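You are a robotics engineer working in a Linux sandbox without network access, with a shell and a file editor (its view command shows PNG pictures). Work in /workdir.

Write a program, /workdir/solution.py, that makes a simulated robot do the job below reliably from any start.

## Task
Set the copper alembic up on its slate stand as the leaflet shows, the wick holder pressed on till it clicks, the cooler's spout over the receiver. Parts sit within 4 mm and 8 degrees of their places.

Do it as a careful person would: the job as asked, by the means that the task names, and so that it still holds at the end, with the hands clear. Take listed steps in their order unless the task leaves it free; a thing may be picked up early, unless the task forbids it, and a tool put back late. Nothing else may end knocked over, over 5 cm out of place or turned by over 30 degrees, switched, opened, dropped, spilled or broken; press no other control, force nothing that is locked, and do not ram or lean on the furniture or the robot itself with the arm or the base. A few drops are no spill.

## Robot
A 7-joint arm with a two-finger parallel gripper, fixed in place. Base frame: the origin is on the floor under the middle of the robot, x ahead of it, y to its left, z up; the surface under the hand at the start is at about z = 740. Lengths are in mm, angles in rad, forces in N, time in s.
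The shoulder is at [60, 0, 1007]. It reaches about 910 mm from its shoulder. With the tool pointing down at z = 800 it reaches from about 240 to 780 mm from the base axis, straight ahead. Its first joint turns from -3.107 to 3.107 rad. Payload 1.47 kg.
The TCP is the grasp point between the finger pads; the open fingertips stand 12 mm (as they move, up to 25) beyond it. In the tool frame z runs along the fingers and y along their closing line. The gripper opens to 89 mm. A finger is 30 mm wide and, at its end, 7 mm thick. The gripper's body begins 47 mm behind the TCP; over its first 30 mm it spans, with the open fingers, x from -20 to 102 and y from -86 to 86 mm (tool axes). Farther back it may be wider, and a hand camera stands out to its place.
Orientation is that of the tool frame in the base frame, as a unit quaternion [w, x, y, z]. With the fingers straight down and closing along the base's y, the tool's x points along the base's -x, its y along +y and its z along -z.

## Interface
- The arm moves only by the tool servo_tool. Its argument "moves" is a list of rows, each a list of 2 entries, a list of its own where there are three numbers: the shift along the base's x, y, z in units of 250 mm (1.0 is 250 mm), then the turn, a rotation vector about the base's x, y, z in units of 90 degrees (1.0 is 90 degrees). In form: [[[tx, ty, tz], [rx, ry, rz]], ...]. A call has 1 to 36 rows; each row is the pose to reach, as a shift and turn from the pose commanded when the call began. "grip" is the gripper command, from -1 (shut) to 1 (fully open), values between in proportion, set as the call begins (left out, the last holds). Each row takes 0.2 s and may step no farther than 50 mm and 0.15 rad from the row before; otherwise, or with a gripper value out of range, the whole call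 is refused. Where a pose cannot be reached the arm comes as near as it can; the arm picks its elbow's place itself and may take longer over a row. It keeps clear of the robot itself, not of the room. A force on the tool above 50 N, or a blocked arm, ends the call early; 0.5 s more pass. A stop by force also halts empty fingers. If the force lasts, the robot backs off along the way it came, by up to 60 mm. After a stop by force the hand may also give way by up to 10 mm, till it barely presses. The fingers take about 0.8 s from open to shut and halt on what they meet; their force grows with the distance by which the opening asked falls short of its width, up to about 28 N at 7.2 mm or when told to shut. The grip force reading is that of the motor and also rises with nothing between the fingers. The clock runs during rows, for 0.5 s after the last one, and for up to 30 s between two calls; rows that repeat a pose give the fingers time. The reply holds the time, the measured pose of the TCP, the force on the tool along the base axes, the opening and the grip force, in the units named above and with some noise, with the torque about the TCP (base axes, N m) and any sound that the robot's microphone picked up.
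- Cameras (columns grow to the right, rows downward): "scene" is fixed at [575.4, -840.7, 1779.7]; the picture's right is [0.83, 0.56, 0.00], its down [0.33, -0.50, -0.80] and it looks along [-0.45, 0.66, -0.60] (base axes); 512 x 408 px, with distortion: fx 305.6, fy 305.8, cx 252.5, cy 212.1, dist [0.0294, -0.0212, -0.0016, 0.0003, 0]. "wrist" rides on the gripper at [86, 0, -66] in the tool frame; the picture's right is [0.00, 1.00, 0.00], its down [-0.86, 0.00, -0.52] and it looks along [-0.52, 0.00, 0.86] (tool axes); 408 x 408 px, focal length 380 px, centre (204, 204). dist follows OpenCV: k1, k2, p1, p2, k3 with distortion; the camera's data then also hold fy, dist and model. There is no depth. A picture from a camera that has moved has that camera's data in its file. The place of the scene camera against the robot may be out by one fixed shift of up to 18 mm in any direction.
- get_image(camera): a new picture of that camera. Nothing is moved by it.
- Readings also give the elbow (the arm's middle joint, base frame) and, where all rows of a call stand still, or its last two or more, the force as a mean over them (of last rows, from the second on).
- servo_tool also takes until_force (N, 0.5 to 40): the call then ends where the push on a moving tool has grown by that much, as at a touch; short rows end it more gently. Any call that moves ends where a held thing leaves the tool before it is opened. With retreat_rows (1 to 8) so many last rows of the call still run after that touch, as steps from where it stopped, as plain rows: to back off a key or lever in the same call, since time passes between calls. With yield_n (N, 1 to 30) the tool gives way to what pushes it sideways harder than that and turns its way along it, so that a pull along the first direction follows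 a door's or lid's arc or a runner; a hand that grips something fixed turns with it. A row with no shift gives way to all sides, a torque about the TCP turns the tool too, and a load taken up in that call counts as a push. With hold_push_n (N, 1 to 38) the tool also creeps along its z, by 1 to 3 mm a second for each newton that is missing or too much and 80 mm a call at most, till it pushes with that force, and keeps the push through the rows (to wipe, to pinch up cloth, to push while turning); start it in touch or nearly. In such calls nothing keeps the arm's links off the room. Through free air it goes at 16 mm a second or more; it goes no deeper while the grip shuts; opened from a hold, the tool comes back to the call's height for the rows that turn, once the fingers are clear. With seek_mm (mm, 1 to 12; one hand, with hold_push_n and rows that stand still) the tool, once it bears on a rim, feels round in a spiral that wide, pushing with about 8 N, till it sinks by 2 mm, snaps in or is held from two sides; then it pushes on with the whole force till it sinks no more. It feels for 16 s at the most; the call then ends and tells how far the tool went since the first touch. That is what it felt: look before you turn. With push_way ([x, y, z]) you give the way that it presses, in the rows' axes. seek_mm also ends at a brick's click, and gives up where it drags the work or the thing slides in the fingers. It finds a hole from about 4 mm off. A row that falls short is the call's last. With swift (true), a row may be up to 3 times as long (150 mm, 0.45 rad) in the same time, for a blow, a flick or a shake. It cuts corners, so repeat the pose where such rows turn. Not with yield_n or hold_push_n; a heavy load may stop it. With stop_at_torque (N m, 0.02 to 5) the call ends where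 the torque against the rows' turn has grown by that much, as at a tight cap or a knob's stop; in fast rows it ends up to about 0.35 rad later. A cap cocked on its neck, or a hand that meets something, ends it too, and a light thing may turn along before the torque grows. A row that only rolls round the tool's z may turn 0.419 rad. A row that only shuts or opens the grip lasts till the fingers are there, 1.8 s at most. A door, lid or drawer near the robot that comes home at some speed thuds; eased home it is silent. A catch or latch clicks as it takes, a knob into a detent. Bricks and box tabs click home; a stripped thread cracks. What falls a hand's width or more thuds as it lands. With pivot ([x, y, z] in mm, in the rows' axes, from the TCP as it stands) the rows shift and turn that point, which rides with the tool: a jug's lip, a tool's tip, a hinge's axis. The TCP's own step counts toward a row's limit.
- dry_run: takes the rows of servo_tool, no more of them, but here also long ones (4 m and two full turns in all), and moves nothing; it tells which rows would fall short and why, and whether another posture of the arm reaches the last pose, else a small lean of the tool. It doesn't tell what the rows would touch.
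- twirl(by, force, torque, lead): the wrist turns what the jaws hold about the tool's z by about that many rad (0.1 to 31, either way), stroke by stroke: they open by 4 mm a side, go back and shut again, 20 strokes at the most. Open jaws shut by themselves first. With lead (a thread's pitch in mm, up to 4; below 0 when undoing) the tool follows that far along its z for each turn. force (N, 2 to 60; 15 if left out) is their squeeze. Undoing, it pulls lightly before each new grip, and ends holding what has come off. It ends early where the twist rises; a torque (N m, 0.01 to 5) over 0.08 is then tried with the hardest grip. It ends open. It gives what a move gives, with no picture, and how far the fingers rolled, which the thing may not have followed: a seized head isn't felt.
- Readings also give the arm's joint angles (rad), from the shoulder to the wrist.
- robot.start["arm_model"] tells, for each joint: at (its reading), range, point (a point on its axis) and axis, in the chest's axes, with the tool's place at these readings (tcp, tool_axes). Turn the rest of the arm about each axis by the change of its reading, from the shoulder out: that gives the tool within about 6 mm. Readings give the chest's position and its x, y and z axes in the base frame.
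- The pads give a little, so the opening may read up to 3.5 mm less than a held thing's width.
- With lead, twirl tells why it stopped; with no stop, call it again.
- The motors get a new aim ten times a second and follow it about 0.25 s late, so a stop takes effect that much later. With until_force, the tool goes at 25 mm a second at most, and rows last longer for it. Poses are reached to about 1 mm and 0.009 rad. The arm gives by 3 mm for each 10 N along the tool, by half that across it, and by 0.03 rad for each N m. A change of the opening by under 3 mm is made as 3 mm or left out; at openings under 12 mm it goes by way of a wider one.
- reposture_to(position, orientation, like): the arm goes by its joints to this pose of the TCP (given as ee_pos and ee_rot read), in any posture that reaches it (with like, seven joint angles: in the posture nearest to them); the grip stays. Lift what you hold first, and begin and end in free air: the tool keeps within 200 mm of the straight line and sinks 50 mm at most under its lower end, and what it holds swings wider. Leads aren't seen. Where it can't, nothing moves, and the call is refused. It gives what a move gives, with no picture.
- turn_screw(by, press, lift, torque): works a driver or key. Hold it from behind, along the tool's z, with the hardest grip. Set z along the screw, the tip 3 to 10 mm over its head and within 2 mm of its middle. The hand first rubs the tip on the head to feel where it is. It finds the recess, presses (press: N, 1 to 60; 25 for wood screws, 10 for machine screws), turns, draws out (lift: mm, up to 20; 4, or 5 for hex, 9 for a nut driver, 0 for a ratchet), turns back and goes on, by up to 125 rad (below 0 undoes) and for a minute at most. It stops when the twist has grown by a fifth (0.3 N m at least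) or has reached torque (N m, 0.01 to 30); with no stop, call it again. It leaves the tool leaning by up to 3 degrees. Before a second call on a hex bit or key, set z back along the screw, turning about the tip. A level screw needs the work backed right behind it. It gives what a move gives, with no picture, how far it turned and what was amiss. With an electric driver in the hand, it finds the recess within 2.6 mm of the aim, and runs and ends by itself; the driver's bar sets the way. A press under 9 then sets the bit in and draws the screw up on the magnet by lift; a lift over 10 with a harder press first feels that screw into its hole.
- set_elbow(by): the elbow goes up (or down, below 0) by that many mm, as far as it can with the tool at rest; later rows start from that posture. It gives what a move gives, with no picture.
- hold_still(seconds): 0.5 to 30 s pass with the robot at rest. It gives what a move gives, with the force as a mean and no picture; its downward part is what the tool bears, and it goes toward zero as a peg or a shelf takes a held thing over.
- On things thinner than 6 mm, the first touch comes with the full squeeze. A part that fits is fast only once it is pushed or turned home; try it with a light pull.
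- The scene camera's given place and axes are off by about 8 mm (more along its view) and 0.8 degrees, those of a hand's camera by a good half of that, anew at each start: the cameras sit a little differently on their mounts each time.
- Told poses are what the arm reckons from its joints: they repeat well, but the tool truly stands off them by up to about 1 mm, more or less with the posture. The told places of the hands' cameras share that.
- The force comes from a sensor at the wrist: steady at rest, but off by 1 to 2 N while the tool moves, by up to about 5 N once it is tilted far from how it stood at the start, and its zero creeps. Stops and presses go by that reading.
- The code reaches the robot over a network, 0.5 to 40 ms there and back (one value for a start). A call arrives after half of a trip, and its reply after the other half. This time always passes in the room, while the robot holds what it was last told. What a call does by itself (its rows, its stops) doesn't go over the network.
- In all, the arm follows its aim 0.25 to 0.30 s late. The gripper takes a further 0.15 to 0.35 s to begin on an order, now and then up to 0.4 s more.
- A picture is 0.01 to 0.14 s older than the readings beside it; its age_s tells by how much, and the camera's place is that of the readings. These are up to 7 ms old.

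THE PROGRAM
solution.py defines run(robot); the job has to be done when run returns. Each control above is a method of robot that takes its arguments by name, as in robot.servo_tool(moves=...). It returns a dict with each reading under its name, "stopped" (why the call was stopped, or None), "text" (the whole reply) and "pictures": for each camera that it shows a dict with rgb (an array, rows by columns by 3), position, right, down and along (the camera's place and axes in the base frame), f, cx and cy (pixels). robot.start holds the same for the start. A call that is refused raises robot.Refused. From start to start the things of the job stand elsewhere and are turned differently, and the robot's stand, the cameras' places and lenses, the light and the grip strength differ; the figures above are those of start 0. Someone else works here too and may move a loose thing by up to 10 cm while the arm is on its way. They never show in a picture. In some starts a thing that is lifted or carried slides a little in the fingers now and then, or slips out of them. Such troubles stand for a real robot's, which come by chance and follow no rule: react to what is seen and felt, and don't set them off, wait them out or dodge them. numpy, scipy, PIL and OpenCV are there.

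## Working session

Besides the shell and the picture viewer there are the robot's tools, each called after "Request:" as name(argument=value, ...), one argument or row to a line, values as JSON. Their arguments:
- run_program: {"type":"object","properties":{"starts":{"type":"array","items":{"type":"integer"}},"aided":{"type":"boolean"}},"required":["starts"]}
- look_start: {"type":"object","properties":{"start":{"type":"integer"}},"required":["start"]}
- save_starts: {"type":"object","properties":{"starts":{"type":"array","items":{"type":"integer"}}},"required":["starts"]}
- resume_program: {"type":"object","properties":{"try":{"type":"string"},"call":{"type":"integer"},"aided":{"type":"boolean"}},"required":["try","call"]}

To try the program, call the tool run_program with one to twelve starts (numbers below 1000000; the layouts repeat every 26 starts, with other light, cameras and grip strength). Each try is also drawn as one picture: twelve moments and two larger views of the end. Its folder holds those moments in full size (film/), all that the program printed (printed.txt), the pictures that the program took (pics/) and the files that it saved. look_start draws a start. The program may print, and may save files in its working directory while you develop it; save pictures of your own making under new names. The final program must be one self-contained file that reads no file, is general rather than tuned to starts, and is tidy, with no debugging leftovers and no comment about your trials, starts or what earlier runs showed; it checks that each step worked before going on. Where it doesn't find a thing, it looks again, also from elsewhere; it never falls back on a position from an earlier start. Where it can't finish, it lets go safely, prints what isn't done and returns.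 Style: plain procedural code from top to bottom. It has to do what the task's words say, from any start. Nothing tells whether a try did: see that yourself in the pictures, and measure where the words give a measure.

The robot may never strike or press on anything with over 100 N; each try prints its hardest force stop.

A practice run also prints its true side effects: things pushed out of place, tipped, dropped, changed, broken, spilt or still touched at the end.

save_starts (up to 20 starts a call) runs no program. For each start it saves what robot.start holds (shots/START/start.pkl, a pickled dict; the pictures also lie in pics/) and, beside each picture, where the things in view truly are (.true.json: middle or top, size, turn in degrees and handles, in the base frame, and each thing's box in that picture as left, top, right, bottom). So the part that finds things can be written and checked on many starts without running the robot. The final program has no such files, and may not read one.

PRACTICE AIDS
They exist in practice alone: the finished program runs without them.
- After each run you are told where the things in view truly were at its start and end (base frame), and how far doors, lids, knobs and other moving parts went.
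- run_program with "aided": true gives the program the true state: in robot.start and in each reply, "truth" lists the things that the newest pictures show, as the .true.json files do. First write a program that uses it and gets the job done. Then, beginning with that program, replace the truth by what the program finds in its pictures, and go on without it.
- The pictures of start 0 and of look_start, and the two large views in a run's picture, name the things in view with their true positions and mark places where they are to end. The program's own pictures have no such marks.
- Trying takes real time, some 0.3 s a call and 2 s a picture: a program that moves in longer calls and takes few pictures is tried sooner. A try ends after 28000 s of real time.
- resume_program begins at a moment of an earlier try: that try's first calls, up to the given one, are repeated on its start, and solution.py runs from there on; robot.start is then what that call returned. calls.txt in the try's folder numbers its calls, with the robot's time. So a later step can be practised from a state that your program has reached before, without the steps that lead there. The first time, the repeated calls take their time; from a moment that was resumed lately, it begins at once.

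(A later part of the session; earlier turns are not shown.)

View /workdir/v/a.png

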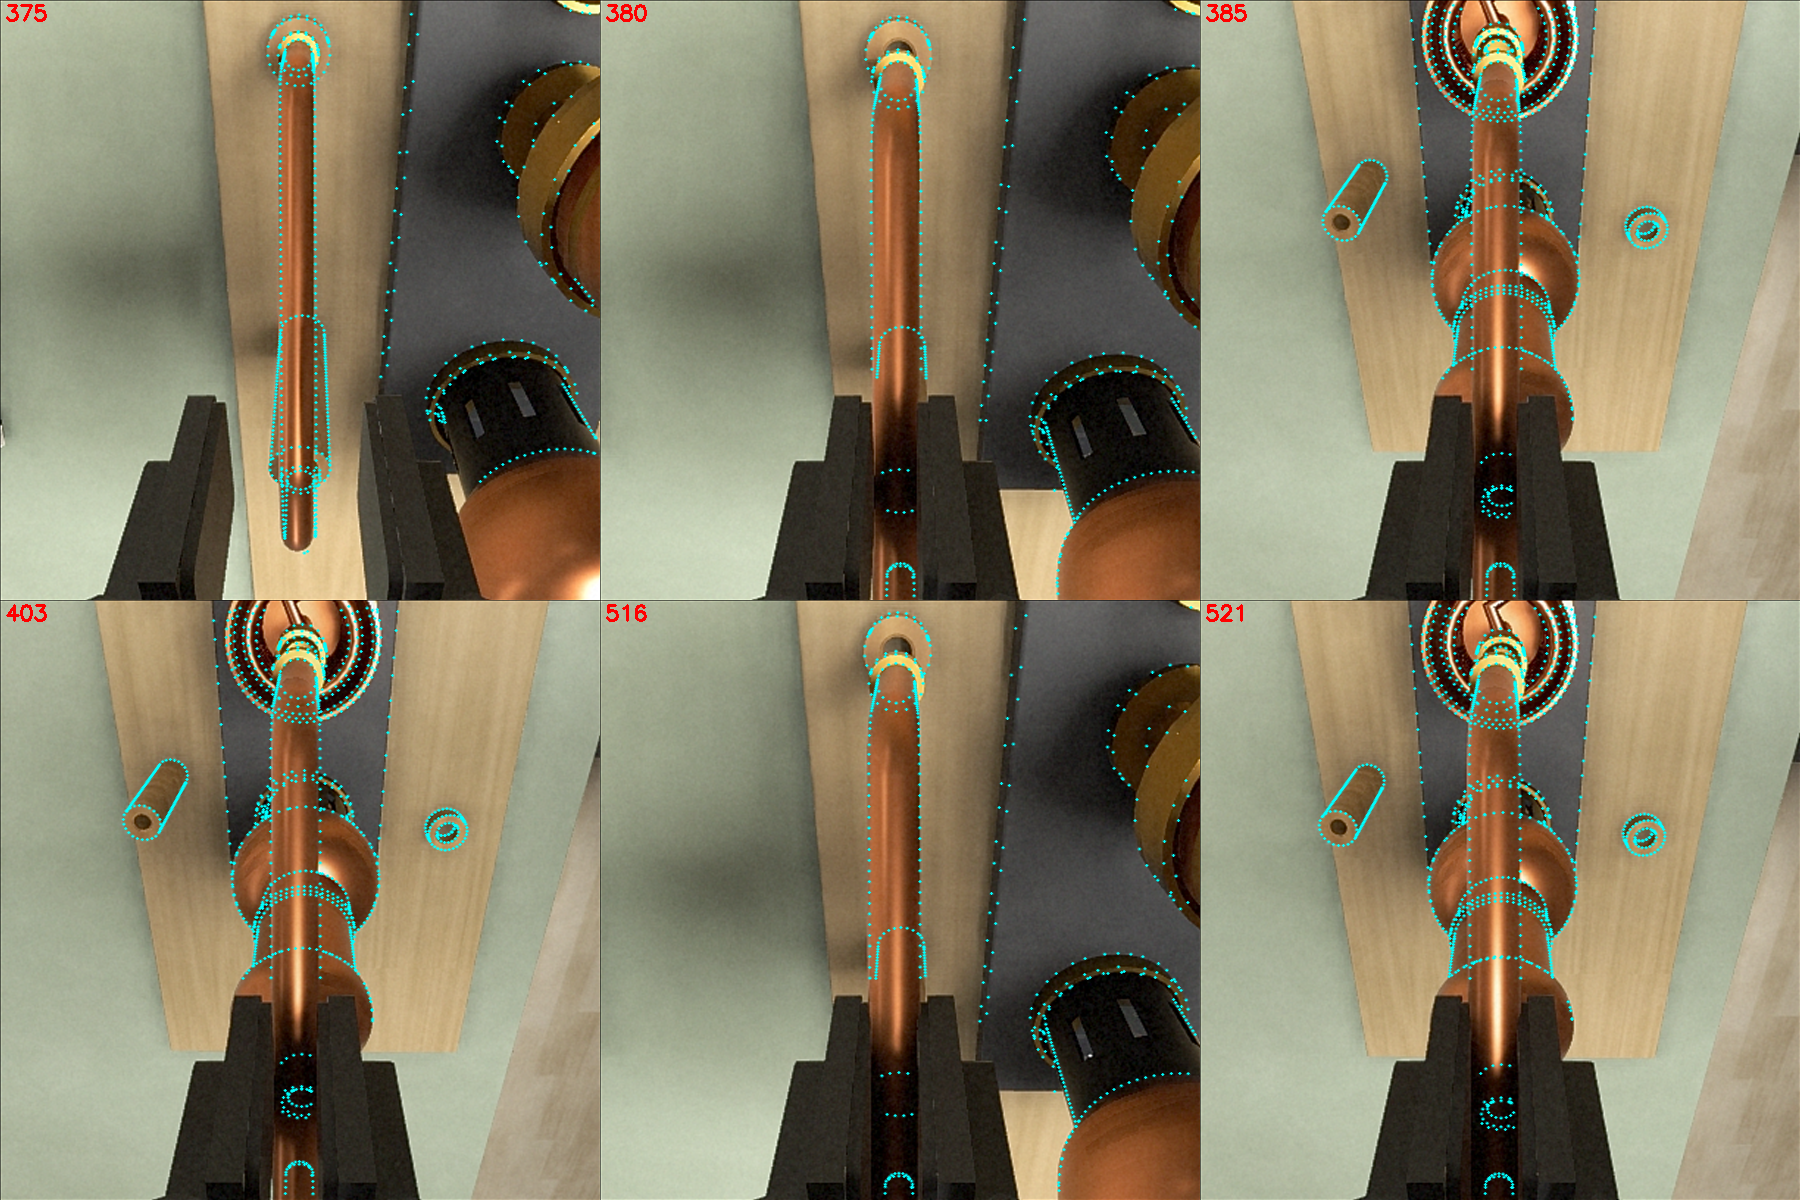

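```bash
cd /workdir && wc -l src/* && cat build.sh && cat src/10_head.py src/20_shapes.py src/25_models.py
```

```text
  104 src/10_head.py
  204 src/20_shapes.py
   94 src/25_models.py
  191 src/30_see.py
  340 src/35_find.py
  129 src/40_arm.py
  155 src/45_move.py
  222 src/50_look.py
  186 src/60_plan.py
  322 src/70_work.py
 1947 total
#!/bin/bash
cd /workdir; python3 - <<'P'
import glob
s='\n\n\n'.join(open(f).read().strip('\n') for f in sorted(glob.glob('src/*.py')))+'\n'
open('solution.py','w').write(s+open('devtail.py').read())
P
python3 -m pyflakes solution.py 2>/dev/null; python3 -c "import ast;ast.parse(open('/workdir/solution.py').read())"; wc -l solution.py
"""Sets the copper alembic up on its slate stand, part by part, in the order of the leaflet.

Everything is found with the wrist camera by fitting the parts' known shapes to the edges in
its pictures. Lengths are in mm; poses are 4 x 4 matrices in the base frame.
"""
import functools
from types import SimpleNamespace

import cv2
import numpy as np
from scipy import ndimage
from scipy.spatial import cKDTree
from scipy.spatial.transform import Rotation

UP = np.array([0.0, 0.0, 1.0])
TABLE_Z = 740.0
BOARD_THICKNESS = 12.0
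FULL_OPENING = 88.8
MAST = np.array([-100.0, 167.0])
STRAIGHT_ELBOW = 0.6
STANDOFF = 55.0
HOVER = 24.0
BODY_MARGIN = 3.0
GIVE = np.array([0.15, 0.15, 0.3])
LIKELY = 0.65
COLOURS = ["copper", "brass", "bluish", "busy", "black"]

job = SimpleNamespace()


class Trouble(Exception):
    """A step did not work out; the message says which."""


class Slipped(Trouble):
    """The fingers have lost the part."""


# ---------------------------------------------------------------- poses

def unit(v):
    return v / (np.linalg.norm(v, axis=-1, keepdims=True) + 1e-12)


def pose(place=(0, 0, 0), turn=(0, 0, 0)):
    """Pose, or stack of poses, from places and rotation vectors."""
    place, turn = np.broadcast_arrays(np.asarray(place, float), np.asarray(turn, float))
    T = np.zeros(place.shape[:-1] + (4, 4))
    T[..., :3, :3] = Rotation.from_rotvec(turn.reshape(-1, 3).copy()).as_matrix().reshape(T[..., :3, :3].shape)
    T[..., :3, 3] = place
    T[..., 3, 3] = 1
    return T


def carry(T, points):
    """Points of a frame, expressed in the frame that T is given in."""
    points = np.asarray(points, float)
    moved = points @ np.swapaxes(T[..., :3, :3], -1, -2)
    return moved + (T[..., :3, 3] if points.ndim == 1 or T.ndim == 2 else T[..., None, :3, 3])


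def shifted(T, by):
    T = T.copy()
    T[..., :3, 3] += by
    return T


def nudged(T, step, pivot):
    """T shifted by step[:3] and turned by step[3:] about the pivot."""
    return pose(pivot + step[:3], step[3:]) @ shifted(T, -pivot)


def turn_between(A, B):
    """Rotation vector, in base axes, that takes pose A's axes to B's."""
    return Rotation.from_matrix(B[..., :3, :3] @ np.swapaxes(A[..., :3, :3], -1, -2)).as_rotvec()


def angle_between(a, b):
    return np.arccos(np.clip((unit(a) * unit(b)).sum(-1), -1, 1))


def tilt_of(T):
    return np.degrees(angle_between(T[..., :3, 2], UP))


def heading_of(T):
    return np.arctan2(T[..., 1, 0], T[..., 0, 0])


def leaning(lean, heading):
    """Rotation vectors that tip the vertical by lean toward the compass direction heading."""
    lean, heading = np.broadcast_arrays(lean, heading)
    return np.stack([-np.sin(heading) * lean, np.cos(heading) * lean, 0.0 * lean], -1)


def spins(count):
    """Turns about the z axis, evenly spread round the circle."""
    return pose(turn=np.arange(count)[:, None] * 2 * np.pi / count * UP)


def combinations(*ranges):
    return [a.ravel() for a in np.meshgrid(*ranges, indexing="ij")]


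# ---------------------------------------------------------------- shapes

def piece(kind, **fields):
    empty = np.zeros((0, 3))
    blank = dict(clear=False, skin=None, crease=empty, crease_way=empty, crease_normal=empty)
    return SimpleNamespace(kind=kind, **{**blank, **fields})


def gap_map(section):
    """Distance from a turned piece, its hollows filled, by radius and height in half millimetres."""
    filled = np.maximum.accumulate(section[:, ::-1], axis=1)[:, ::-1]
    filled = np.pad(filled, ((160, 160), (0, 160))) > 0
    return (ndimage.distance_transform_edt(~filled) - ndimage.distance_transform_edt(filled))[::2, ::2] / 4


def turned(outline, at=(0, 0, 0), clear=False):
    """A lathe-turned piece. Its outline runs (radius, height) outward from the foot, up and back in;
    a word in it names the material from there on. A clear piece hides nothing."""
    corners, materials = [], []
    for entry in outline:
        if isinstance(entry, str):
            material = entry
        else:
            corners.append(entry)
            materials.append(material)
    corners, materials = np.array(corners, float), np.array(materials[1:])
    ways = np.diff(corners, axis=0)
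    normals = unit(ways[:, ::-1] * [1, -1])
    sharp = (angle_between(normals[:-1], normals[1:]) > 0.55) | (materials[:-1] != materials[1:])
    blend = np.r_[normals[:1], unit(normals[:-1] + normals[1:]), normals[-1:]]
    is_crease = np.r_[True, sharp, True]
    rows, smooth = [], []
    for i, way in enumerate(ways):
        count = int(np.ceil(np.linalg.norm(way) / 2.2))
        share = (np.arange(count)[:, None] + 0.5) / count
        first, last = (normals[i] if is_crease[j] else blend[j] for j in (i, i + 1))
        rows.append(np.c_[corners[i] + share * way, unit(first + share * (last - first))])
        smooth += [True] * (count - 1) + [not is_crease[i + 1]]
    rows = np.concatenate(rows)

    def spun(flat, count):
        turn = np.arange(count) * 2 * np.pi / count
        r, z = np.broadcast_arrays(flat[..., :1], flat[..., 1:] + 0 * turn)
        return np.stack([r * np.cos(turn), r * np.sin(turn), z], -1)

    circles = [(corners[i], blend[i], max(16, int(2.2 * corners[i, 0])))
               for i in np.flatnonzero(is_crease & (corners[:, 0] > 1))]
    section = np.zeros((int(corners[:, 1].max() * 4) + 3, int(corners[:, 0].max() * 4) + 3), np.uint8)
    cv2.fillPoly(section, [np.rint(corners * 4).astype(np.int32)], 1)
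    around = 48 if corners[:, 0].max() > 12 else 24
    return piece("turned", at=np.array(at, float), corners=corners, section=section, materials=materials, clear=clear,
                 gaps=gap_map(section), skin=spun(rows[:, :2], around) + at, skin_normal=spun(rows[:, 2:], around),
                 smooth=np.array(smooth[:-1]),
                 crease=np.concatenate([spun(c, n) for c, _, n in circles]) + at,
                 crease_way=np.concatenate([np.cross(UP, spun(np.array([1.0, 0]), n)) for _, _, n in circles]),
                 crease_normal=np.concatenate([spun(b, n) for _, b, n in circles]))


def tube(material, radius, path):
    """A thin tube along a path of (x, z) points."""
    path = np.array(path, float)
    run = np.r_[0, np.cumsum(np.linalg.norm(np.diff(path, axis=0), axis=1))]
    at = np.linspace(1, run[-1] - 1, int(run[-1] / 2))
    centres = np.c_[np.interp(at, run, path[:, 0]), 0 * at, np.interp(at, run, path[:, 1])]
    across = np.cross(unit(np.gradient(centres, axis=0)), [0, 1, 0])
    turn = np.arange(16)[:, None] * np.pi / 8
    normals = across[:, None] * np.cos(turn) + np.sin(turn) * [0, 1, 0]
    return piece("tube", centres=centres, radius=radius, skin=centres[:, None] + radius * normals, skin_normal=normals,
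                 smooth=np.zeros(len(at) - 1, bool), material=material, tree=cKDTree(centres))


def slab(low, high):
    """A box, seen by its top and bottom edges."""
    low, high = np.array(low, float), np.array(high, float)
    points, ways, normals = [], [], []
    for long, side, level in zip(*combinations([0, 1], [0, 1], [0, 1])):
        line = np.tile([low, high][level], (int((high - low)[long] / 5), 1))
        line[:, long] = np.linspace(low[long] + 3, high[long] - 3, len(line))
        line[:, 1 - long] = [low, high][side][1 - long]
        points.append(line)
        ways.append(0 * line + np.eye(3)[long])
        normals.append(0 * line + unit(np.eye(3)[1 - long] * (2 * side - 1) + UP))
    return piece("slab", low=low, high=high, crease=np.concatenate(points), crease_way=np.concatenate(ways),
                 crease_normal=np.concatenate(normals))


def surface_dots(shape, count):
    """Evenly spread dots on the outside of a piece, its mouths capped: places, normals, materials, area of each."""
    if shape.kind == "tube":
        rows = np.linspace(0, len(shape.skin) - 1, count // 2).astype(int)
        columns = 7 * np.arange(len(rows)) % 16
        area = 4 * np.pi * shape.radius * len(shape.skin) / len(rows)
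        return shape.skin[rows, columns], shape.skin_normal[rows, columns], [shape.material] * len(rows), area
    heights = shape.corners[:, 1]
    last = heights.argmax()
    first = np.flatnonzero(heights[:last] == heights.min())[-1]
    corners = np.r_[[[0, heights.min()]], shape.corners[first:last + 1], [[0, heights.max()]]]
    materials = shape.materials[np.clip(np.arange(first - 1, last + 1), 0, last - 1)]
    fine = np.linspace(0, len(corners) - 1, 50 * (len(corners) - 1) + 1)
    r, z = (np.interp(fine, np.arange(len(corners)), corners[:, k]) for k in (0, 1))
    areas = np.cumsum(np.pi * (r[1:] + r[:-1]) * np.hypot(np.diff(r), np.diff(z)))
    at = np.searchsorted(areas, (np.arange(count) + 0.5) / count * areas[-1])
    turn = np.arange(count) * 2.39996
    outward = np.c_[np.cos(turn), np.sin(turn), 0 * turn]
    normals = unit(outward * np.diff(z)[at, None] - UP * np.diff(r)[at, None])
    return shape.at + outward * r[at, None] + UP * z[at, None], normals, materials[at // 50], areas[-1] / count


def model(*pieces, **fields):
    """A rigid thing made of pieces, with dots on its surface and the ball that holds it."""
    dots, normals, materials, areas = [], [], [], []
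    for shape in pieces:
        if shape.kind == "slab":
            found = np.stack(combinations(*zip(shape.low, shape.high)), 1), np.zeros((8, 3)), ["plain"] * 8, 0.0
        else:
            found = surface_dots(shape, 260 if shape is pieces[0] else 50)
        for collected, new in zip((dots, normals, materials), found):
            collected.append(new)
        areas += [found[3]] * len(found[0])
    dots = np.concatenate(dots)
    middle = UP * (dots[:, 2].min() + dots[:, 2].max()) / 2
    looks = ["busy" if m in ("steel", "glass") else m for m in np.concatenate(materials)]
    colours = np.array([COLOURS.index(look) if look in COLOURS else -1 for look in looks])
    return SimpleNamespace(pieces=pieces, dots=dots, normals=np.concatenate(normals), areas=np.array(areas),
                           colours=colours, colour=np.bincount(colours + 1, minlength=2)[1:].argmax(), middle=middle,
                           size=np.linalg.norm(dots - middle, axis=1).max() + 1, **fields)


def gap_to(shape, points):
    """Distance of points (model frame) from a piece; below zero inside it."""
    if shape.kind == "slab":
        over = np.maximum(shape.low - points, points - shape.high)
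        return np.linalg.norm(np.maximum(over, 0), axis=1) + np.minimum(over.max(1), 0)
    if shape.kind == "tube":
        return shape.tree.query(points)[0] - shape.radius
    local = points - shape.at
    cell = np.c_[2 * local[:, 2] + 80.5, 2 * np.hypot(local[:, 0], local[:, 1]) + 0.5]
    within = np.clip(cell, 0, np.array(shape.gaps.shape) - 1)
    return shape.gaps[tuple(within.astype(int).T)] + np.abs(cell - within).max(1) / 3


def is_inside(shape, points):
    if shape.kind == "slab":
        return ((points > shape.low) & (points < shape.high)).all(-1)
    local = points - shape.at
    rows, columns = shape.section.shape
    r = np.minimum(np.hypot(local[..., 0], local[..., 1]) * 4 + 0.5, columns - 1).astype(int)
    z = np.clip(local[..., 2] * 4 + 0.5, -1, rows - 1).astype(int)
    return shape.section[z, r] > 0


def is_hidden(thing, points, eye):
    """Which points (model frame) the model's own solid hides from the eye."""
    hidden = np.zeros(len(points), bool)
    rays = unit(eye - points)
    for shape in thing.pieces:
        if shape.kind == "tube" or shape.clear:
            continue
        if shape.kind == "slab":
            centre, size = (shape.low + shape.high) / 2, np.linalg.norm(shape.high - shape.low) / 2
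            steps = np.array([1.5, 4, 9, 20, 45])
        else:
            radius, height = shape.corners.max(0)
            foot = shape.corners[:, 1].min()
            centre, size = shape.at + UP * (height + foot) / 2, np.hypot(radius, (height - foot) / 2)
            steps = np.arange(0, 2 * size, 1.4)
        nearest = ((centre - points) * rays).sum(1)
        miss = np.linalg.norm(centre - points - nearest[:, None] * rays, axis=1)
        test = np.flatnonzero((miss < size) & (nearest > -size) & ~hidden)
        begin = np.maximum(nearest[test] - size, 0)[:, None]
        samples = points[test, None] + (begin + steps)[..., None] * rays[test, None]
        hidden[test] = is_inside(shape, samples).any(1)
    return hidden


def visible_edges(thing, eye):
    """Points on the creases and outlines that the eye (model frame) sees, each with the normal
    of the plane through the eye that touches the edge there."""
    points, planes, normals = [], [], []
    for shape in thing.pieces:
        across = unit(np.cross(shape.crease_way, shape.crease - eye))
        points.append(shape.crease)
        planes.append(across * np.where((across * shape.crease_normal).sum(1, keepdims=True) < 0, -1, 1))
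        normals.append(shape.crease_normal)
        if shape.skin is None:
            continue
        facing = ((eye - shape.skin) * shape.skin_normal).sum(2)
        for axis in (0, 1):
            beside = np.roll(facing, -1, axis)
            flips = facing * beside < 0
            if axis == 0:
                flips &= np.r_[shape.smooth, False][:, None]
            i, j = np.nonzero(flips)
            k, m = (i + 1, j) if axis == 0 else (i, (j + 1) % facing.shape[1])
            share = (facing[i, j] / (facing[i, j] - beside[i, j]))[:, None]
            normal = unit(shape.skin_normal[i, j] * (1 - share) + shape.skin_normal[k, m] * share)
            points.append(shape.skin[i, j] * (1 - share) + shape.skin[k, m] * share)
            planes.append(normal)
            normals.append(normal)
    points, planes, normals = (np.concatenate(a) for a in (points, planes, normals))
    seen = ~is_hidden(thing, points + 0.5 * normals, eye)
    return points[seen], planes[seen]


# ---------------------------------------------------------------- the kit

SLATE = 17.5
PIPE_RADIUS = 4.8


def ring(inner, outer, top, chamfer, along):
    return turned(["brass", (inner, SLATE), (outer, SLATE), (outer, top), (inner + chamfer, top),
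                   (inner, top - chamfer), (inner, SLATE)], (along, 0, 0))


def pipe_end(along, level):
    return turned(["brass", (0, 0), (3, 0), (4, 1.5), (4, 13), (6.9, 13), (6.9, 18.3), (4.8, 18.3)], (along, 0, level))


def post(along, top):
    return turned(["wood", (0, 0), (10.9, 0), (10.9, top), (0, top)], (along, 95, 0))


STAND = model(
    slab((-139.6, -54.6, 1), (139.6, 54.6, SLATE)),
    ring(21, 24.6, 24, 1.2, -85), ring(29.5, 34.1, 27, 2, -85), ring(19.2, 22.6, 26, 1.2, 105),
    turned(["brass", (0, SLATE), (22, SLATE), (22, 23.8), (10.9, 23.8), (10.9, 80.3), (34, 80.3), (34, 99), (31.8, 99),
            (29.7, 97), (29.7, 85.3), (0, 85.3)], (45, 0, 0)))
BOARD = model(slab((-340, -150, -12), (340, 130, 0)))
WICK_REST = turned(["wood", (7.8, 0), (14, 0), (14, 12), (7.8, 12), (7.8, 0)], (-100, -105, 0))
POSTS = model(post(-60, 86.3), post(70, 16.3), WICK_REST)
PIPE_ON_BOARD = pose([5, 95, 3.3])
LEAFLET = model(slab((-210, 0, -40), (210, 297, 0)))
LEAFLET_SLOPE = np.radians(63)

# The parts, in the leaflet's order. A part's origin is the middle of its foot; zones are the stretches
# (radius, from height, to height) where the fingers may take it; it rests on a base at the given place,
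# which it enters by depth.
PARTS = {
    "burner": model(
        turned(["bluish", (0, 0), (20, 0), (20, 18), (11, 24), "glass", (11, 32), (7.7, 32), (7.5, 24)], clear=True),
        turned(["bluish", (0, 2), (18, 2), (18, 14.5), (0, 14.5)]),
        zones=[(20, 1, 18), (11, 24, 32)], base="stand", place=(-85, 0, SLATE), depth=7),
    "wick holder": model(
        turned(["brass", (0, 0), (6, 0), (7, 1), (7, 6.5), (11, 6.5), (11, 15), (10, 16), (3, 16), "cotton", (3, 23),
                (0, 23)]),
        zones=[(11, 6.5, 15)], base="burner", place=(0, 0, 25.5), depth=6.5),
    "stove": model(
        turned(["black", (26, 0), (28.5, 0), (28.5, 64), (27.2, 64), (25.8, 62.5), (26, 0)]),
        zones=[(28.5, 2, 64)], base="stand", place=(-85, 0, SLATE), depth=10),
    "boiler": model(
        turned(["copper", (0, 0), (23.5, 0), (25, 1.6), (25, 6), (31, 6), (37.2, 14), (40.3, 22), (41.9, 30),
                (41.6, 38), (39.7, 46), (35.5, 54), (29.2, 60), (22.9, 64.2), (22.9, 82), (22.2, 82), (20.5, 80.3),
                (20.5, 64), (0, 64)]),
        zones=[(23, 64.5, 82)], base="stove", place=(0, 0, 58), depth=6),
    "column": model(
        turned(["copper", (0, 0), (18.1, 0), (19.5, 1.4), (19.5, 10), "brass", (24.9, 10), (24.9, 14), (22.9, 14),
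                "copper", (22.9, 58), (21.8, 58), (20.3, 56.5), (20.3, 22), (0, 22)]),
        zones=[(23, 14.5, 58)], base="boiler", place=(0, 0, 72), depth=10),
    "herb insert": model(
        turned(["steel", (0, 0), (18.1, 0), (19.1, 1), (19.1, 22.1), (18, 22.1), "bluish", (18, 23.3), (2.4, 23.3),
                "steel", (2.4, 40), (6.5, 40), (6.5, 51), (5.5, 52), (0, 52)]),
        zones=[(6.5, 40, 51.5), (19, 1, 22)], base="column", place=(0, 0, 22), depth=36),
    "dome": model(
        turned(["copper", (0, 30), (16.7, 22), (16.7, 0), (18.3, 0), (19.7, 1.4), (19.7, 9), (22.9, 9), (27.1, 15),
                (28.1, 21), (28.1, 27), (25.7, 33), (21.7, 39), (15.3, 45), (10.2, 49), (8.1, 51.8), "brass",
                (8.1, 65.9), (6.6, 65.9), (4.6, 63.9), (4.6, 51.8), (0, 51.8)]),
        zones=[(8, 52, 66), (28, 19, 28)], base="column", place=(0, 0, 49), depth=9),
    "receiver": model(
        turned(["glass", (0, 0), (18.1, 0), (18.1, 20.1), "bluish", (18.1, 32), "glass", (18.1, 50), (15.5, 50),
                (15.5, 3), (0, 3)]),
        zones=[(18, 2, 50)], base="stand", place=(105, 0, SLATE), depth=9),
    "cooler": model(
        turned(["copper", (0, 0), (28, 0), (29, 1), (29, 74), (27.5, 74), (26.1, 72.5), (26.1, 4.2), (0, 4.2)]),
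        tube("brass", 2.8, [(29, 9.5), (52, 7.2), (57.7, 2.7)]),
        zones=[(29, 25, 74)], base="stand", place=(45, 0, 85.3), depth=14),
    "coil": model(
        turned(["copper", (0, 0), (23.5, 0), (24.5, 1), (24.5, 4.1), (24.3, 7), (24.3, 58), (23.3, 60), (21.3, 61),
                (18.3, 58), (4.9, 58), (4.9, 82.2), "brass", (8.1, 82.2), (8.1, 104.1), (6.6, 104.1), (4.6, 102.1),
                (4.6, 88), (0, 88)]),
        zones=[(8, 82.5, 104)], base="cooler", place=(0, 0, 4.2), depth=70),
    "pipe": model(
        tube("copper", PIPE_RADIUS, [(-65, 88), (-65, 105.3), (-62, 113.6), (-53.1, 117.6), (-30.3, 117.6),
                                     (58, 66.6), (62.9, 61), (65, 55), (65, 18)]),
        pipe_end(-65, 70), pipe_end(65, 0),
        zones=[], base="coil", place=(-65, 0, 91), depth=13),
}
# The pipe's straight stretches, each with its z axis along the tube: the slanted one and the long leg.
PIPE_SLANT, PIPE_SLANT_LENGTH = pose([-30.3, 0, 117.6], [0, np.radians(120), 0]), 102
PIPE_LEG = pose([65, 0, 18])
SPOUT = model(PARTS["cooler"].pieces[1])
THINGS = {"stand": STAND, "board": BOARD, "posts": POSTS, "leaflet": LEAFLET, **PARTS}
KEYED = ("cooler", "pipe")
COVERS = {"burner": "stove", "wick holder": "stove", "herb insert": "dome"}
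SHUTS_IN = {"stove": 48.5, "dome": 25}
ROUND_PARTS = [name for name in PARTS if name != "pipe"]
LOOKALIKES = [("copper", ["boiler", "column", "dome", "cooler", "coil"]), ("black", ["stove"]),
              ("bluish", ["burner", "herb insert", "receiver"]), ("brass", ["wick holder"]), ("busy", ROUND_PARTS)]
```

```bash
cd /workdir && cat src/70_work.py
```

```text
# ---------------------------------------------------------------- taking and setting

def measure_hold(view):
    """Brings the held part's pose in the hand up to date from a view. Between the pads it can only
    have slid, most likely downward, and swung about the closing line."""
    thing, start = PARTS[job.held], view.tool @ job.in_hand
    closing = view.tool[:3, 1]
    level = unit(np.cross(closing, -UP))
    options = dict(axes=np.c_[level, closing, np.cross(level, closing)],
                   about=carry(np.linalg.inv(job.in_hand), (fingertip(job.grip_width) - 8) * UP))
    twist = 0.03 if job.held == "cooler" else 0.005
    aside = 0.3 + np.linalg.norm(job.last_down - UP @ view.tool[:3, :3]) / 2
    T, support = fit(thing, start, [view], [0.4, 0.6, 0.4, 0.005, 0.005, twist], rounds=(4, -2, -1.5, -1.2), **options)
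    for slide, swing, pixels in ((3, 0.02, 16), (4, 0.08, 24), (7, 0.25, 40)):
        slid, better = fit(thing, start, [view], [aside * slide, 0.6, slide, 0.01, swing, twist],
                           rounds=(pixels, pixels // 2, 5, -2, -1.5, -1.2), **options)
        if better > support + 0.03:
            T, support = slid, better
    note(job.held, "in hand", support, view.tool, start, T)
    job.in_hand, job.last_down = np.linalg.inv(view.tool) @ T, UP @ view.tool[:3, :3]
    return support


def still_there(name, views):
    """Measures a loose part once more, with the hand before it; tells whether it is where it was seen."""
    thing, T, view = PARTS[name], job.poses[name], take_view()
    lean = 0.03 if tilt_of(T) > 0.5 else 0
    spread = np.array([1.5, 1.5, 1, lean, lean, 0.02 * (name in KEYED)])
    T = fit(thing, T, views + [view], spread, hiders(name), axes=T[:3, :3], rounds=(-2, -1.5, -1))[0]
    support = fit(thing, T, [view], spread / 2, hiders(name), axes=T[:3, :3], rounds=(-2, -1.5))[1]
    elsewhere = fit(thing, T, [view], [8, 8, 0, 0, 0, 0], hiders(name), rounds=(36, 14, 5, -2, -1.5))[1]
    note(name, "before the grip", support, elsewhere, T)
    job.poses[name] = T
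    return support > max(0.17, elsewhere - 0.06)


def way_out(lift):
    """Tool poses that lift the held part clear: straight up or, from under something, partly sideways."""
    dots = carry(job.tool @ job.in_hand, PARTS[job.held].dots)
    obstacles = [other for other in others_than() if distance_to(dots, [other], False).min() > -2]
    in_socket = len(obstacles) < len(job.poses)
    height, length, heading = combinations([lift] if in_socket else [lift, 25, 10], [0, 20, 40, 70],
                                           np.arange(12) * np.pi / 6)
    rise, aside = height[:, None] * UP, length[:, None] * np.c_[np.cos(heading), np.sin(heading), 0 * heading]
    lifting = [share * rise for share in (0.05, 0.12, 0.25, 0.4, 0.55, 0.7, 0.85, 1)]
    sidestep = [rise + share * aside for share in (0.2, 0.4, 0.6, 0.8, 1)]
    onward = [rise + aside + up * UP for up in range(15, 150, 15)]
    ways = pose(np.stack(lifting + sidestep + onward, 1)) @ job.aim
    if load_room(ways[0, 2:], obstacles).min() > 5:
        return ways[0, :len(lifting)]
    room = load_room(ways.reshape(-1, 4, 4), obstacles).reshape(len(ways), -1)
    lacking = np.maximum(np.minimum(1 + 0.7 * np.arange(room.shape[1]), 9) - room, 0)
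    best = ((lacking ** 2).sum(1) + 0.1 * length + 0.1 * (lift - height)).argmin()
    note(job.held, "way out", height[best], length[best], room[best].min(), room[best, 8:].min(), room[0].min())
    return ways[best, :len(lifting + sidestep)]


def take(name, hold, views):
    """Grips a part as planned and lifts it; tells whether it is in the hand."""
    standoff = job.poses[name] @ hold.tool @ pose(-STANDOFF * UP)
    if not travel(standoff, solve_arm(standoff[None], hold.q)[0][0]):
        return False
    set_opening(hold.width + hold.gape)
    if not still_there(name, views):
        search_near(name)
        return False
    tool, lift = job.poses[name] @ hold.tool, lift_for(name)
    glide(tool @ pose(-35 * UP), 10, until_force=6)
    reply = glide(tool, 4, until_force=6)
    if reply["stopped"] or off_by(tool) > 2:
        note(name, "at the grip", reply["stopped"], off_by(tool), job.force)
    if off_by(tool) < 3:
        set_opening(hold.width - 12)
        note(name, "gripped", job.opening, hold.width, job.force)
        if hold.width - 5 < job.opening < hold.width + 3:
            job.held, job.hold, job.rested = name, hold, job.poses.pop(name)
            job.grip_width, job.last_down = job.opening, UP @ job.tool[:3, :3]
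            job.in_hand = np.linalg.inv(job.tool) @ job.rested
            job.in_hand[1, 3] = np.linalg.inv(hold.tool)[1, 3]
            servo(way_out(lift))
            return True
        set_opening(hold.width + hold.gape)
    glide(job.aim @ pose(-STANDOFF * UP), 12)
    return False


def tool_for(place):
    """The tool pose, turned no more than need be, that puts the held part at the place."""
    if job.held not in KEYED:
        now = job.tool @ job.in_hand
        axis = np.cross(now[:3, 2], place[:3, 2])
        place = pose(place[:3, 3], unit(axis) * angle_between(now[:3, 2], place[:3, 2])) @ shifted(now, -now[:3, 3])
    return place @ np.linalg.inv(job.in_hand)


def lower_to(tool, depth):
    """Lowers the hand gently until it bears, and lets the rim guide the part in over the given depth.
    Returns by how much the tool is then above the given pose."""
    job.tare = job.force
    glide(shifted(tool, (depth + 5) * UP), 8, until_force=4)
    goal = shifted(tool, (job.aim - job.tool)[:3] @ job.in_hand[:, 3] * [0.5, 0.5, 0] - 7 * UP)
    glide(shifted(goal, (job.aim[2, 3] - goal[2, 3]) * UP))
    reply = glide(goal, 1.5, until_force=3.5)
    short = job.tool[2, 3] - tool[2, 3]
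    note(job.held, "lowered", bool(reply["stopped"]), job.tool[:3, 3] - tool[:3, 3], job.force, job.tare)
    while 1 < short < depth + 3 and depth:
        bear_down(5, yield_n=1)
        sunk, short = short + tool[2, 3] - job.tool[2, 3], job.tool[2, 3] - tool[2, 3]
        note(job.held, "bore", job.tool[:3, 3] - tool[:3, 3], np.degrees(turn_between(tool, job.tool)), job.force)
        if sunk < 0.7:
            break
    return short


def let_go():
    ease_off()
    name, job.held = job.held, None
    job.poses[name] = job.tool @ job.in_hand
    set_opening(job.hold.width + job.hold.gape)
    servo(np.stack([job.aim @ pose(-back * UP) for back in (3, 7, 12, 20, 30, 42, STANDOFF)]))


def press_till_click(pushes):
    """Pushes the wick holder down with each force in turn, until the click is heard or the hand sinks too far
    without one. Turning to and fro meanwhile, as far as there is room, keeps it from binding in the neck."""
    start, neck = job.tool, job.poses["burner"][:3, 3]
    twists = pose(neck, 0.14 * np.sin(np.arange(16) * np.pi / 8)[:, None] * UP) @ pose(-neck)
    room = hand_room(shifted(twists @ start, -6 * UP), job.opening, others_than("burner", "wick holder"))
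    for push in pushes:
        if job.clicked or job.tool[2, 3] < start[2, 3] - 8:
            break
        bear_down(push, twists[room > min(room[0], 0) - 0.01] @ job.aim, yield_n=max(0.1 * push, 1.6))
        note("pressed", push, job.tool[:3, 3] - start[:3, 3], job.force, (room > 0).sum())


def press_with_fingertips():
    """Presses the wick holder home by its collar, a fingertip on each side of the wick."""
    holder, straddle = place_of("wick holder"), SimpleNamespace(width=10, gape=0)
    tools = holder @ spins(24) @ pose((16 + fingertip(straddle.width)) * UP, [0, np.pi, 0])
    cost, q = stance_costs(tools, straddle, others_than("wick holder"), 35)
    best = (cost + 0.03 * np.abs(q - job.q).sum(1)).argmin()
    above = shifted(tools[best], 35 * UP)
    if np.isfinite(cost[best]) and travel(above, solve_arm(above[None], q[best])[0][0]):
        set_opening(straddle.width)
        job.tare = job.force
        glide(shifted(tools[best], -5 * UP), 2, until_force=3.5)
        note("fingertips", job.tool[:3, 3] - tools[best][:3, 3])
        if -2.5 < job.tool[2, 3] - tools[best][2, 3] < 9:
            press_till_click((10, 16, 22, 28, 33, 38, 38))
        ease_off()
        glide(above, 8)


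def seen_place(name, view):
    """The held part's place as the view shows its base."""
    place, base = place_of(name), PARTS[name].base
    others = hiders(base) + [(PARTS[name], view.tool @ job.in_hand)]
    T, support = fit(THINGS[base], job.poses[base], [view], [0.8, 0.8, 0.1, 0, 0, 0.002], others, rounds=(5, -2, -1.5, -1))
    note(name, "base seen", support, T[:3, 3] - job.poses[base][:3, 3])
    if support < 0.15:
        return place
    return shifted(place, (T @ np.linalg.inv(job.poses[base]) @ place)[:3, 3] - place[:3, 3])


def hover_over(places, rise):
    """Carries the held part to so far above that one of the places which suits the hand best; tells whether
    there is one."""
    tools = places @ np.linalg.inv(job.in_hand)
    cost, q = stance_costs(tools, job.hold, others_than(), rise)
    cost += 0.03 * np.abs(q - job.q).sum(1)
    for i in np.argsort(cost)[:min(3, np.isfinite(cost).sum())]:
        hover = shifted(tools[i], rise * UP)
        if travel(hover, solve_arm(hover[None], q[i])[0][0]):
            job.target = places[i]
            return True
    return False


def seat(name):
    """Carries the held part to its place and sets it in; tells whether it went all the way in."""
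    thing, rise = PARTS[name], rise_for(name)
    measure_hold(take_view())
    if not hover_over(place_of(name) @ spins(1 if name in KEYED else 24), rise):
        return False
    for aside in np.r_[np.zeros((2, 3)), carry(spins(4), [2.2, 0, 0])]:
        view = take_view()
        measure_hold(view)
        tool = shifted(tool_for(seen_place(name, view)), aside)
        if hand_room(tool[None], job.hold.width, others_than())[0] < -0.5:
            note(name, "no room")
            return False
        glide(shifted(tool, rise * UP))
        job.clicked = False
        short = lower_to(tool, thing.depth)
        if name == "wick holder" and short < thing.depth + 2.5:
            press_till_click((10, 15, 19, 22))
            return True
        if short < np.clip(0.35 * thing.depth, 2.5, 6):
            return True
        ease_off()
        glide(shifted(job.aim, (tool[2, 3] + rise - job.aim[2, 3]) * UP), 8)
        job.aim = job.tool
    return False


def set_down():
    """Puts the held part on a free spot: upright if the hand can do that, else as it lay, with its top
    toward the robot; failing that, where it was taken from. The pipe stands only where it stood."""
    thing, lying, spots = PARTS[job.held], job.rested, free_spots(job.held)
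    if job.held == "pipe":
        choices = [lying[None]] if tilt_of(lying) < 10 else []
    else:
        choices = [pose(spot) @ spins(24) for spot in spots]
    for spot in spots:
        inward = np.arctan2(*(job.shoulder - spot)[1::-1]) - np.arctan2(lying[1, 2], lying[0, 2])
        turns = (inward + np.radians([0, 25, -25, 50, -50]))[:, None] * UP
        places = pose(spot, turns) @ shifted(lying, -carry(lying, thing.middle))
        choices.append(shifted(places, (spot[2] - carry(places[0], thing.dots)[:, 2].min()) * UP))
    for places in choices + [lying[None]]:
        if hover_over(places, 45):
            measure_hold(take_view())
            tool = tool_for(job.target)
            if lower_to(tool, 0) < 8:
                break
            glide(shifted(tool, 45 * UP), 10)
    else:
        job.tare = job.force
        glide(shifted(job.aim, (job.table - job.aim[2, 3]) * UP), 10, until_force=3.5)
    let_go()


def make_room(name, T, room):
    """Moves away one loose part that leaves less than so much room round the named part at the pose;
    tells whether it did."""
    dots = carry(T, PARTS[name].dots)
    loose = [other for other in ROUND_PARTS if other in job.poses and other not in job.seated + [name]]
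    gaps = [distance_to(dots, [(PARTS[other], job.poses[other])], False).min() for other in loose]
    for gap, other in sorted(zip(gaps, loose)):
        if gap > room:
            break
        views = locate(other)
        hold = choose_grip(other, False)[0]
        note(name, "needs room from", other, gap, bool(hold))
        if hold and take(other, hold, views):
            set_down()
            return True
    return False


def mount(name):
    """Takes a part and sets it in its place, by way of a free spot where it has to be gripped anew."""
    job.margin = BODY_MARGIN
    for _ in range(7):
        if make_room(name, place_of(name), 5):
            continue
        views = locate(name)
        hold, direct = choose_grip(name, True)
        if hold is None:
            if not make_room(name, job.poses[name], 70):
                job.margin = max(job.margin - 2, -1)
            continue
        note(name, "plan", direct, hold.cost, hold.width, hold.gape, job.poses[name] @ hold.tool, hold.tool)
        if not take(name, hold, views):
            continue
        if not direct:
            set_down()
            continue
        if not seat(name):
            raise Trouble(f"the {name} didn't go into its place")
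        let_go()
        if name == "wick holder" and not job.clicked:
            press_with_fingertips()
        if check_seat(name):
            job.seated.append(name)
            return
    raise Trouble(f"the {name} can't be brought into its place")


def prepare(robot):
    start = robot.start
    job.robot, job.held, job.clicked, job.seated, job.poses = robot, None, False, [], {}
    job.margin = BODY_MARGIN
    take_readings(start)
    job.tare = job.force
    job.arm = SimpleNamespace(**{key: np.array(value, float) for key, value in start["arm_model"].items()})
    job.arm.axis = unit(job.arm.axis)
    job.chest = pose(start["chest position"])
    job.shoulder = carry(job.chest, job.arm.point[0])
    job.mount, job.mount_error = np.linalg.inv(job.tool) @ told_pose(start["pictures"]["wrist"]), np.eye(4)


def withdraw():
    """Puts down what the hand holds and takes the hand well above the table."""
    try:
        if job.held:
            set_down()
    except (Trouble, job.robot.Refused) as trouble:
        print(f"Trouble: {trouble}.")
    try:
        if "stand" in job.poses:
            look_around(carry(job.poses["stand"], [0, 0, 100]), 480, [21])
    except (Trouble, job.robot.Refused):
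        glide(shifted(job.aim, 200 * UP), until_force=8)


def run(robot):
    prepare(robot)
    for _ in range(8):
        try:
            survey()
            for name in PARTS:
                if name not in job.seated:
                    mount(name)
            check_seats()
        except (Trouble, robot.Refused) as trouble:
            print(f"Trouble: {trouble}.")
            note("TROUBLE", trouble)
        withdraw()
        if len(job.seated) == len(PARTS):
            print("The alembic is set up.")
            return
    print("Not in place: " + ", ".join(name for name in PARTS if name not in job.seated) + ".")
```

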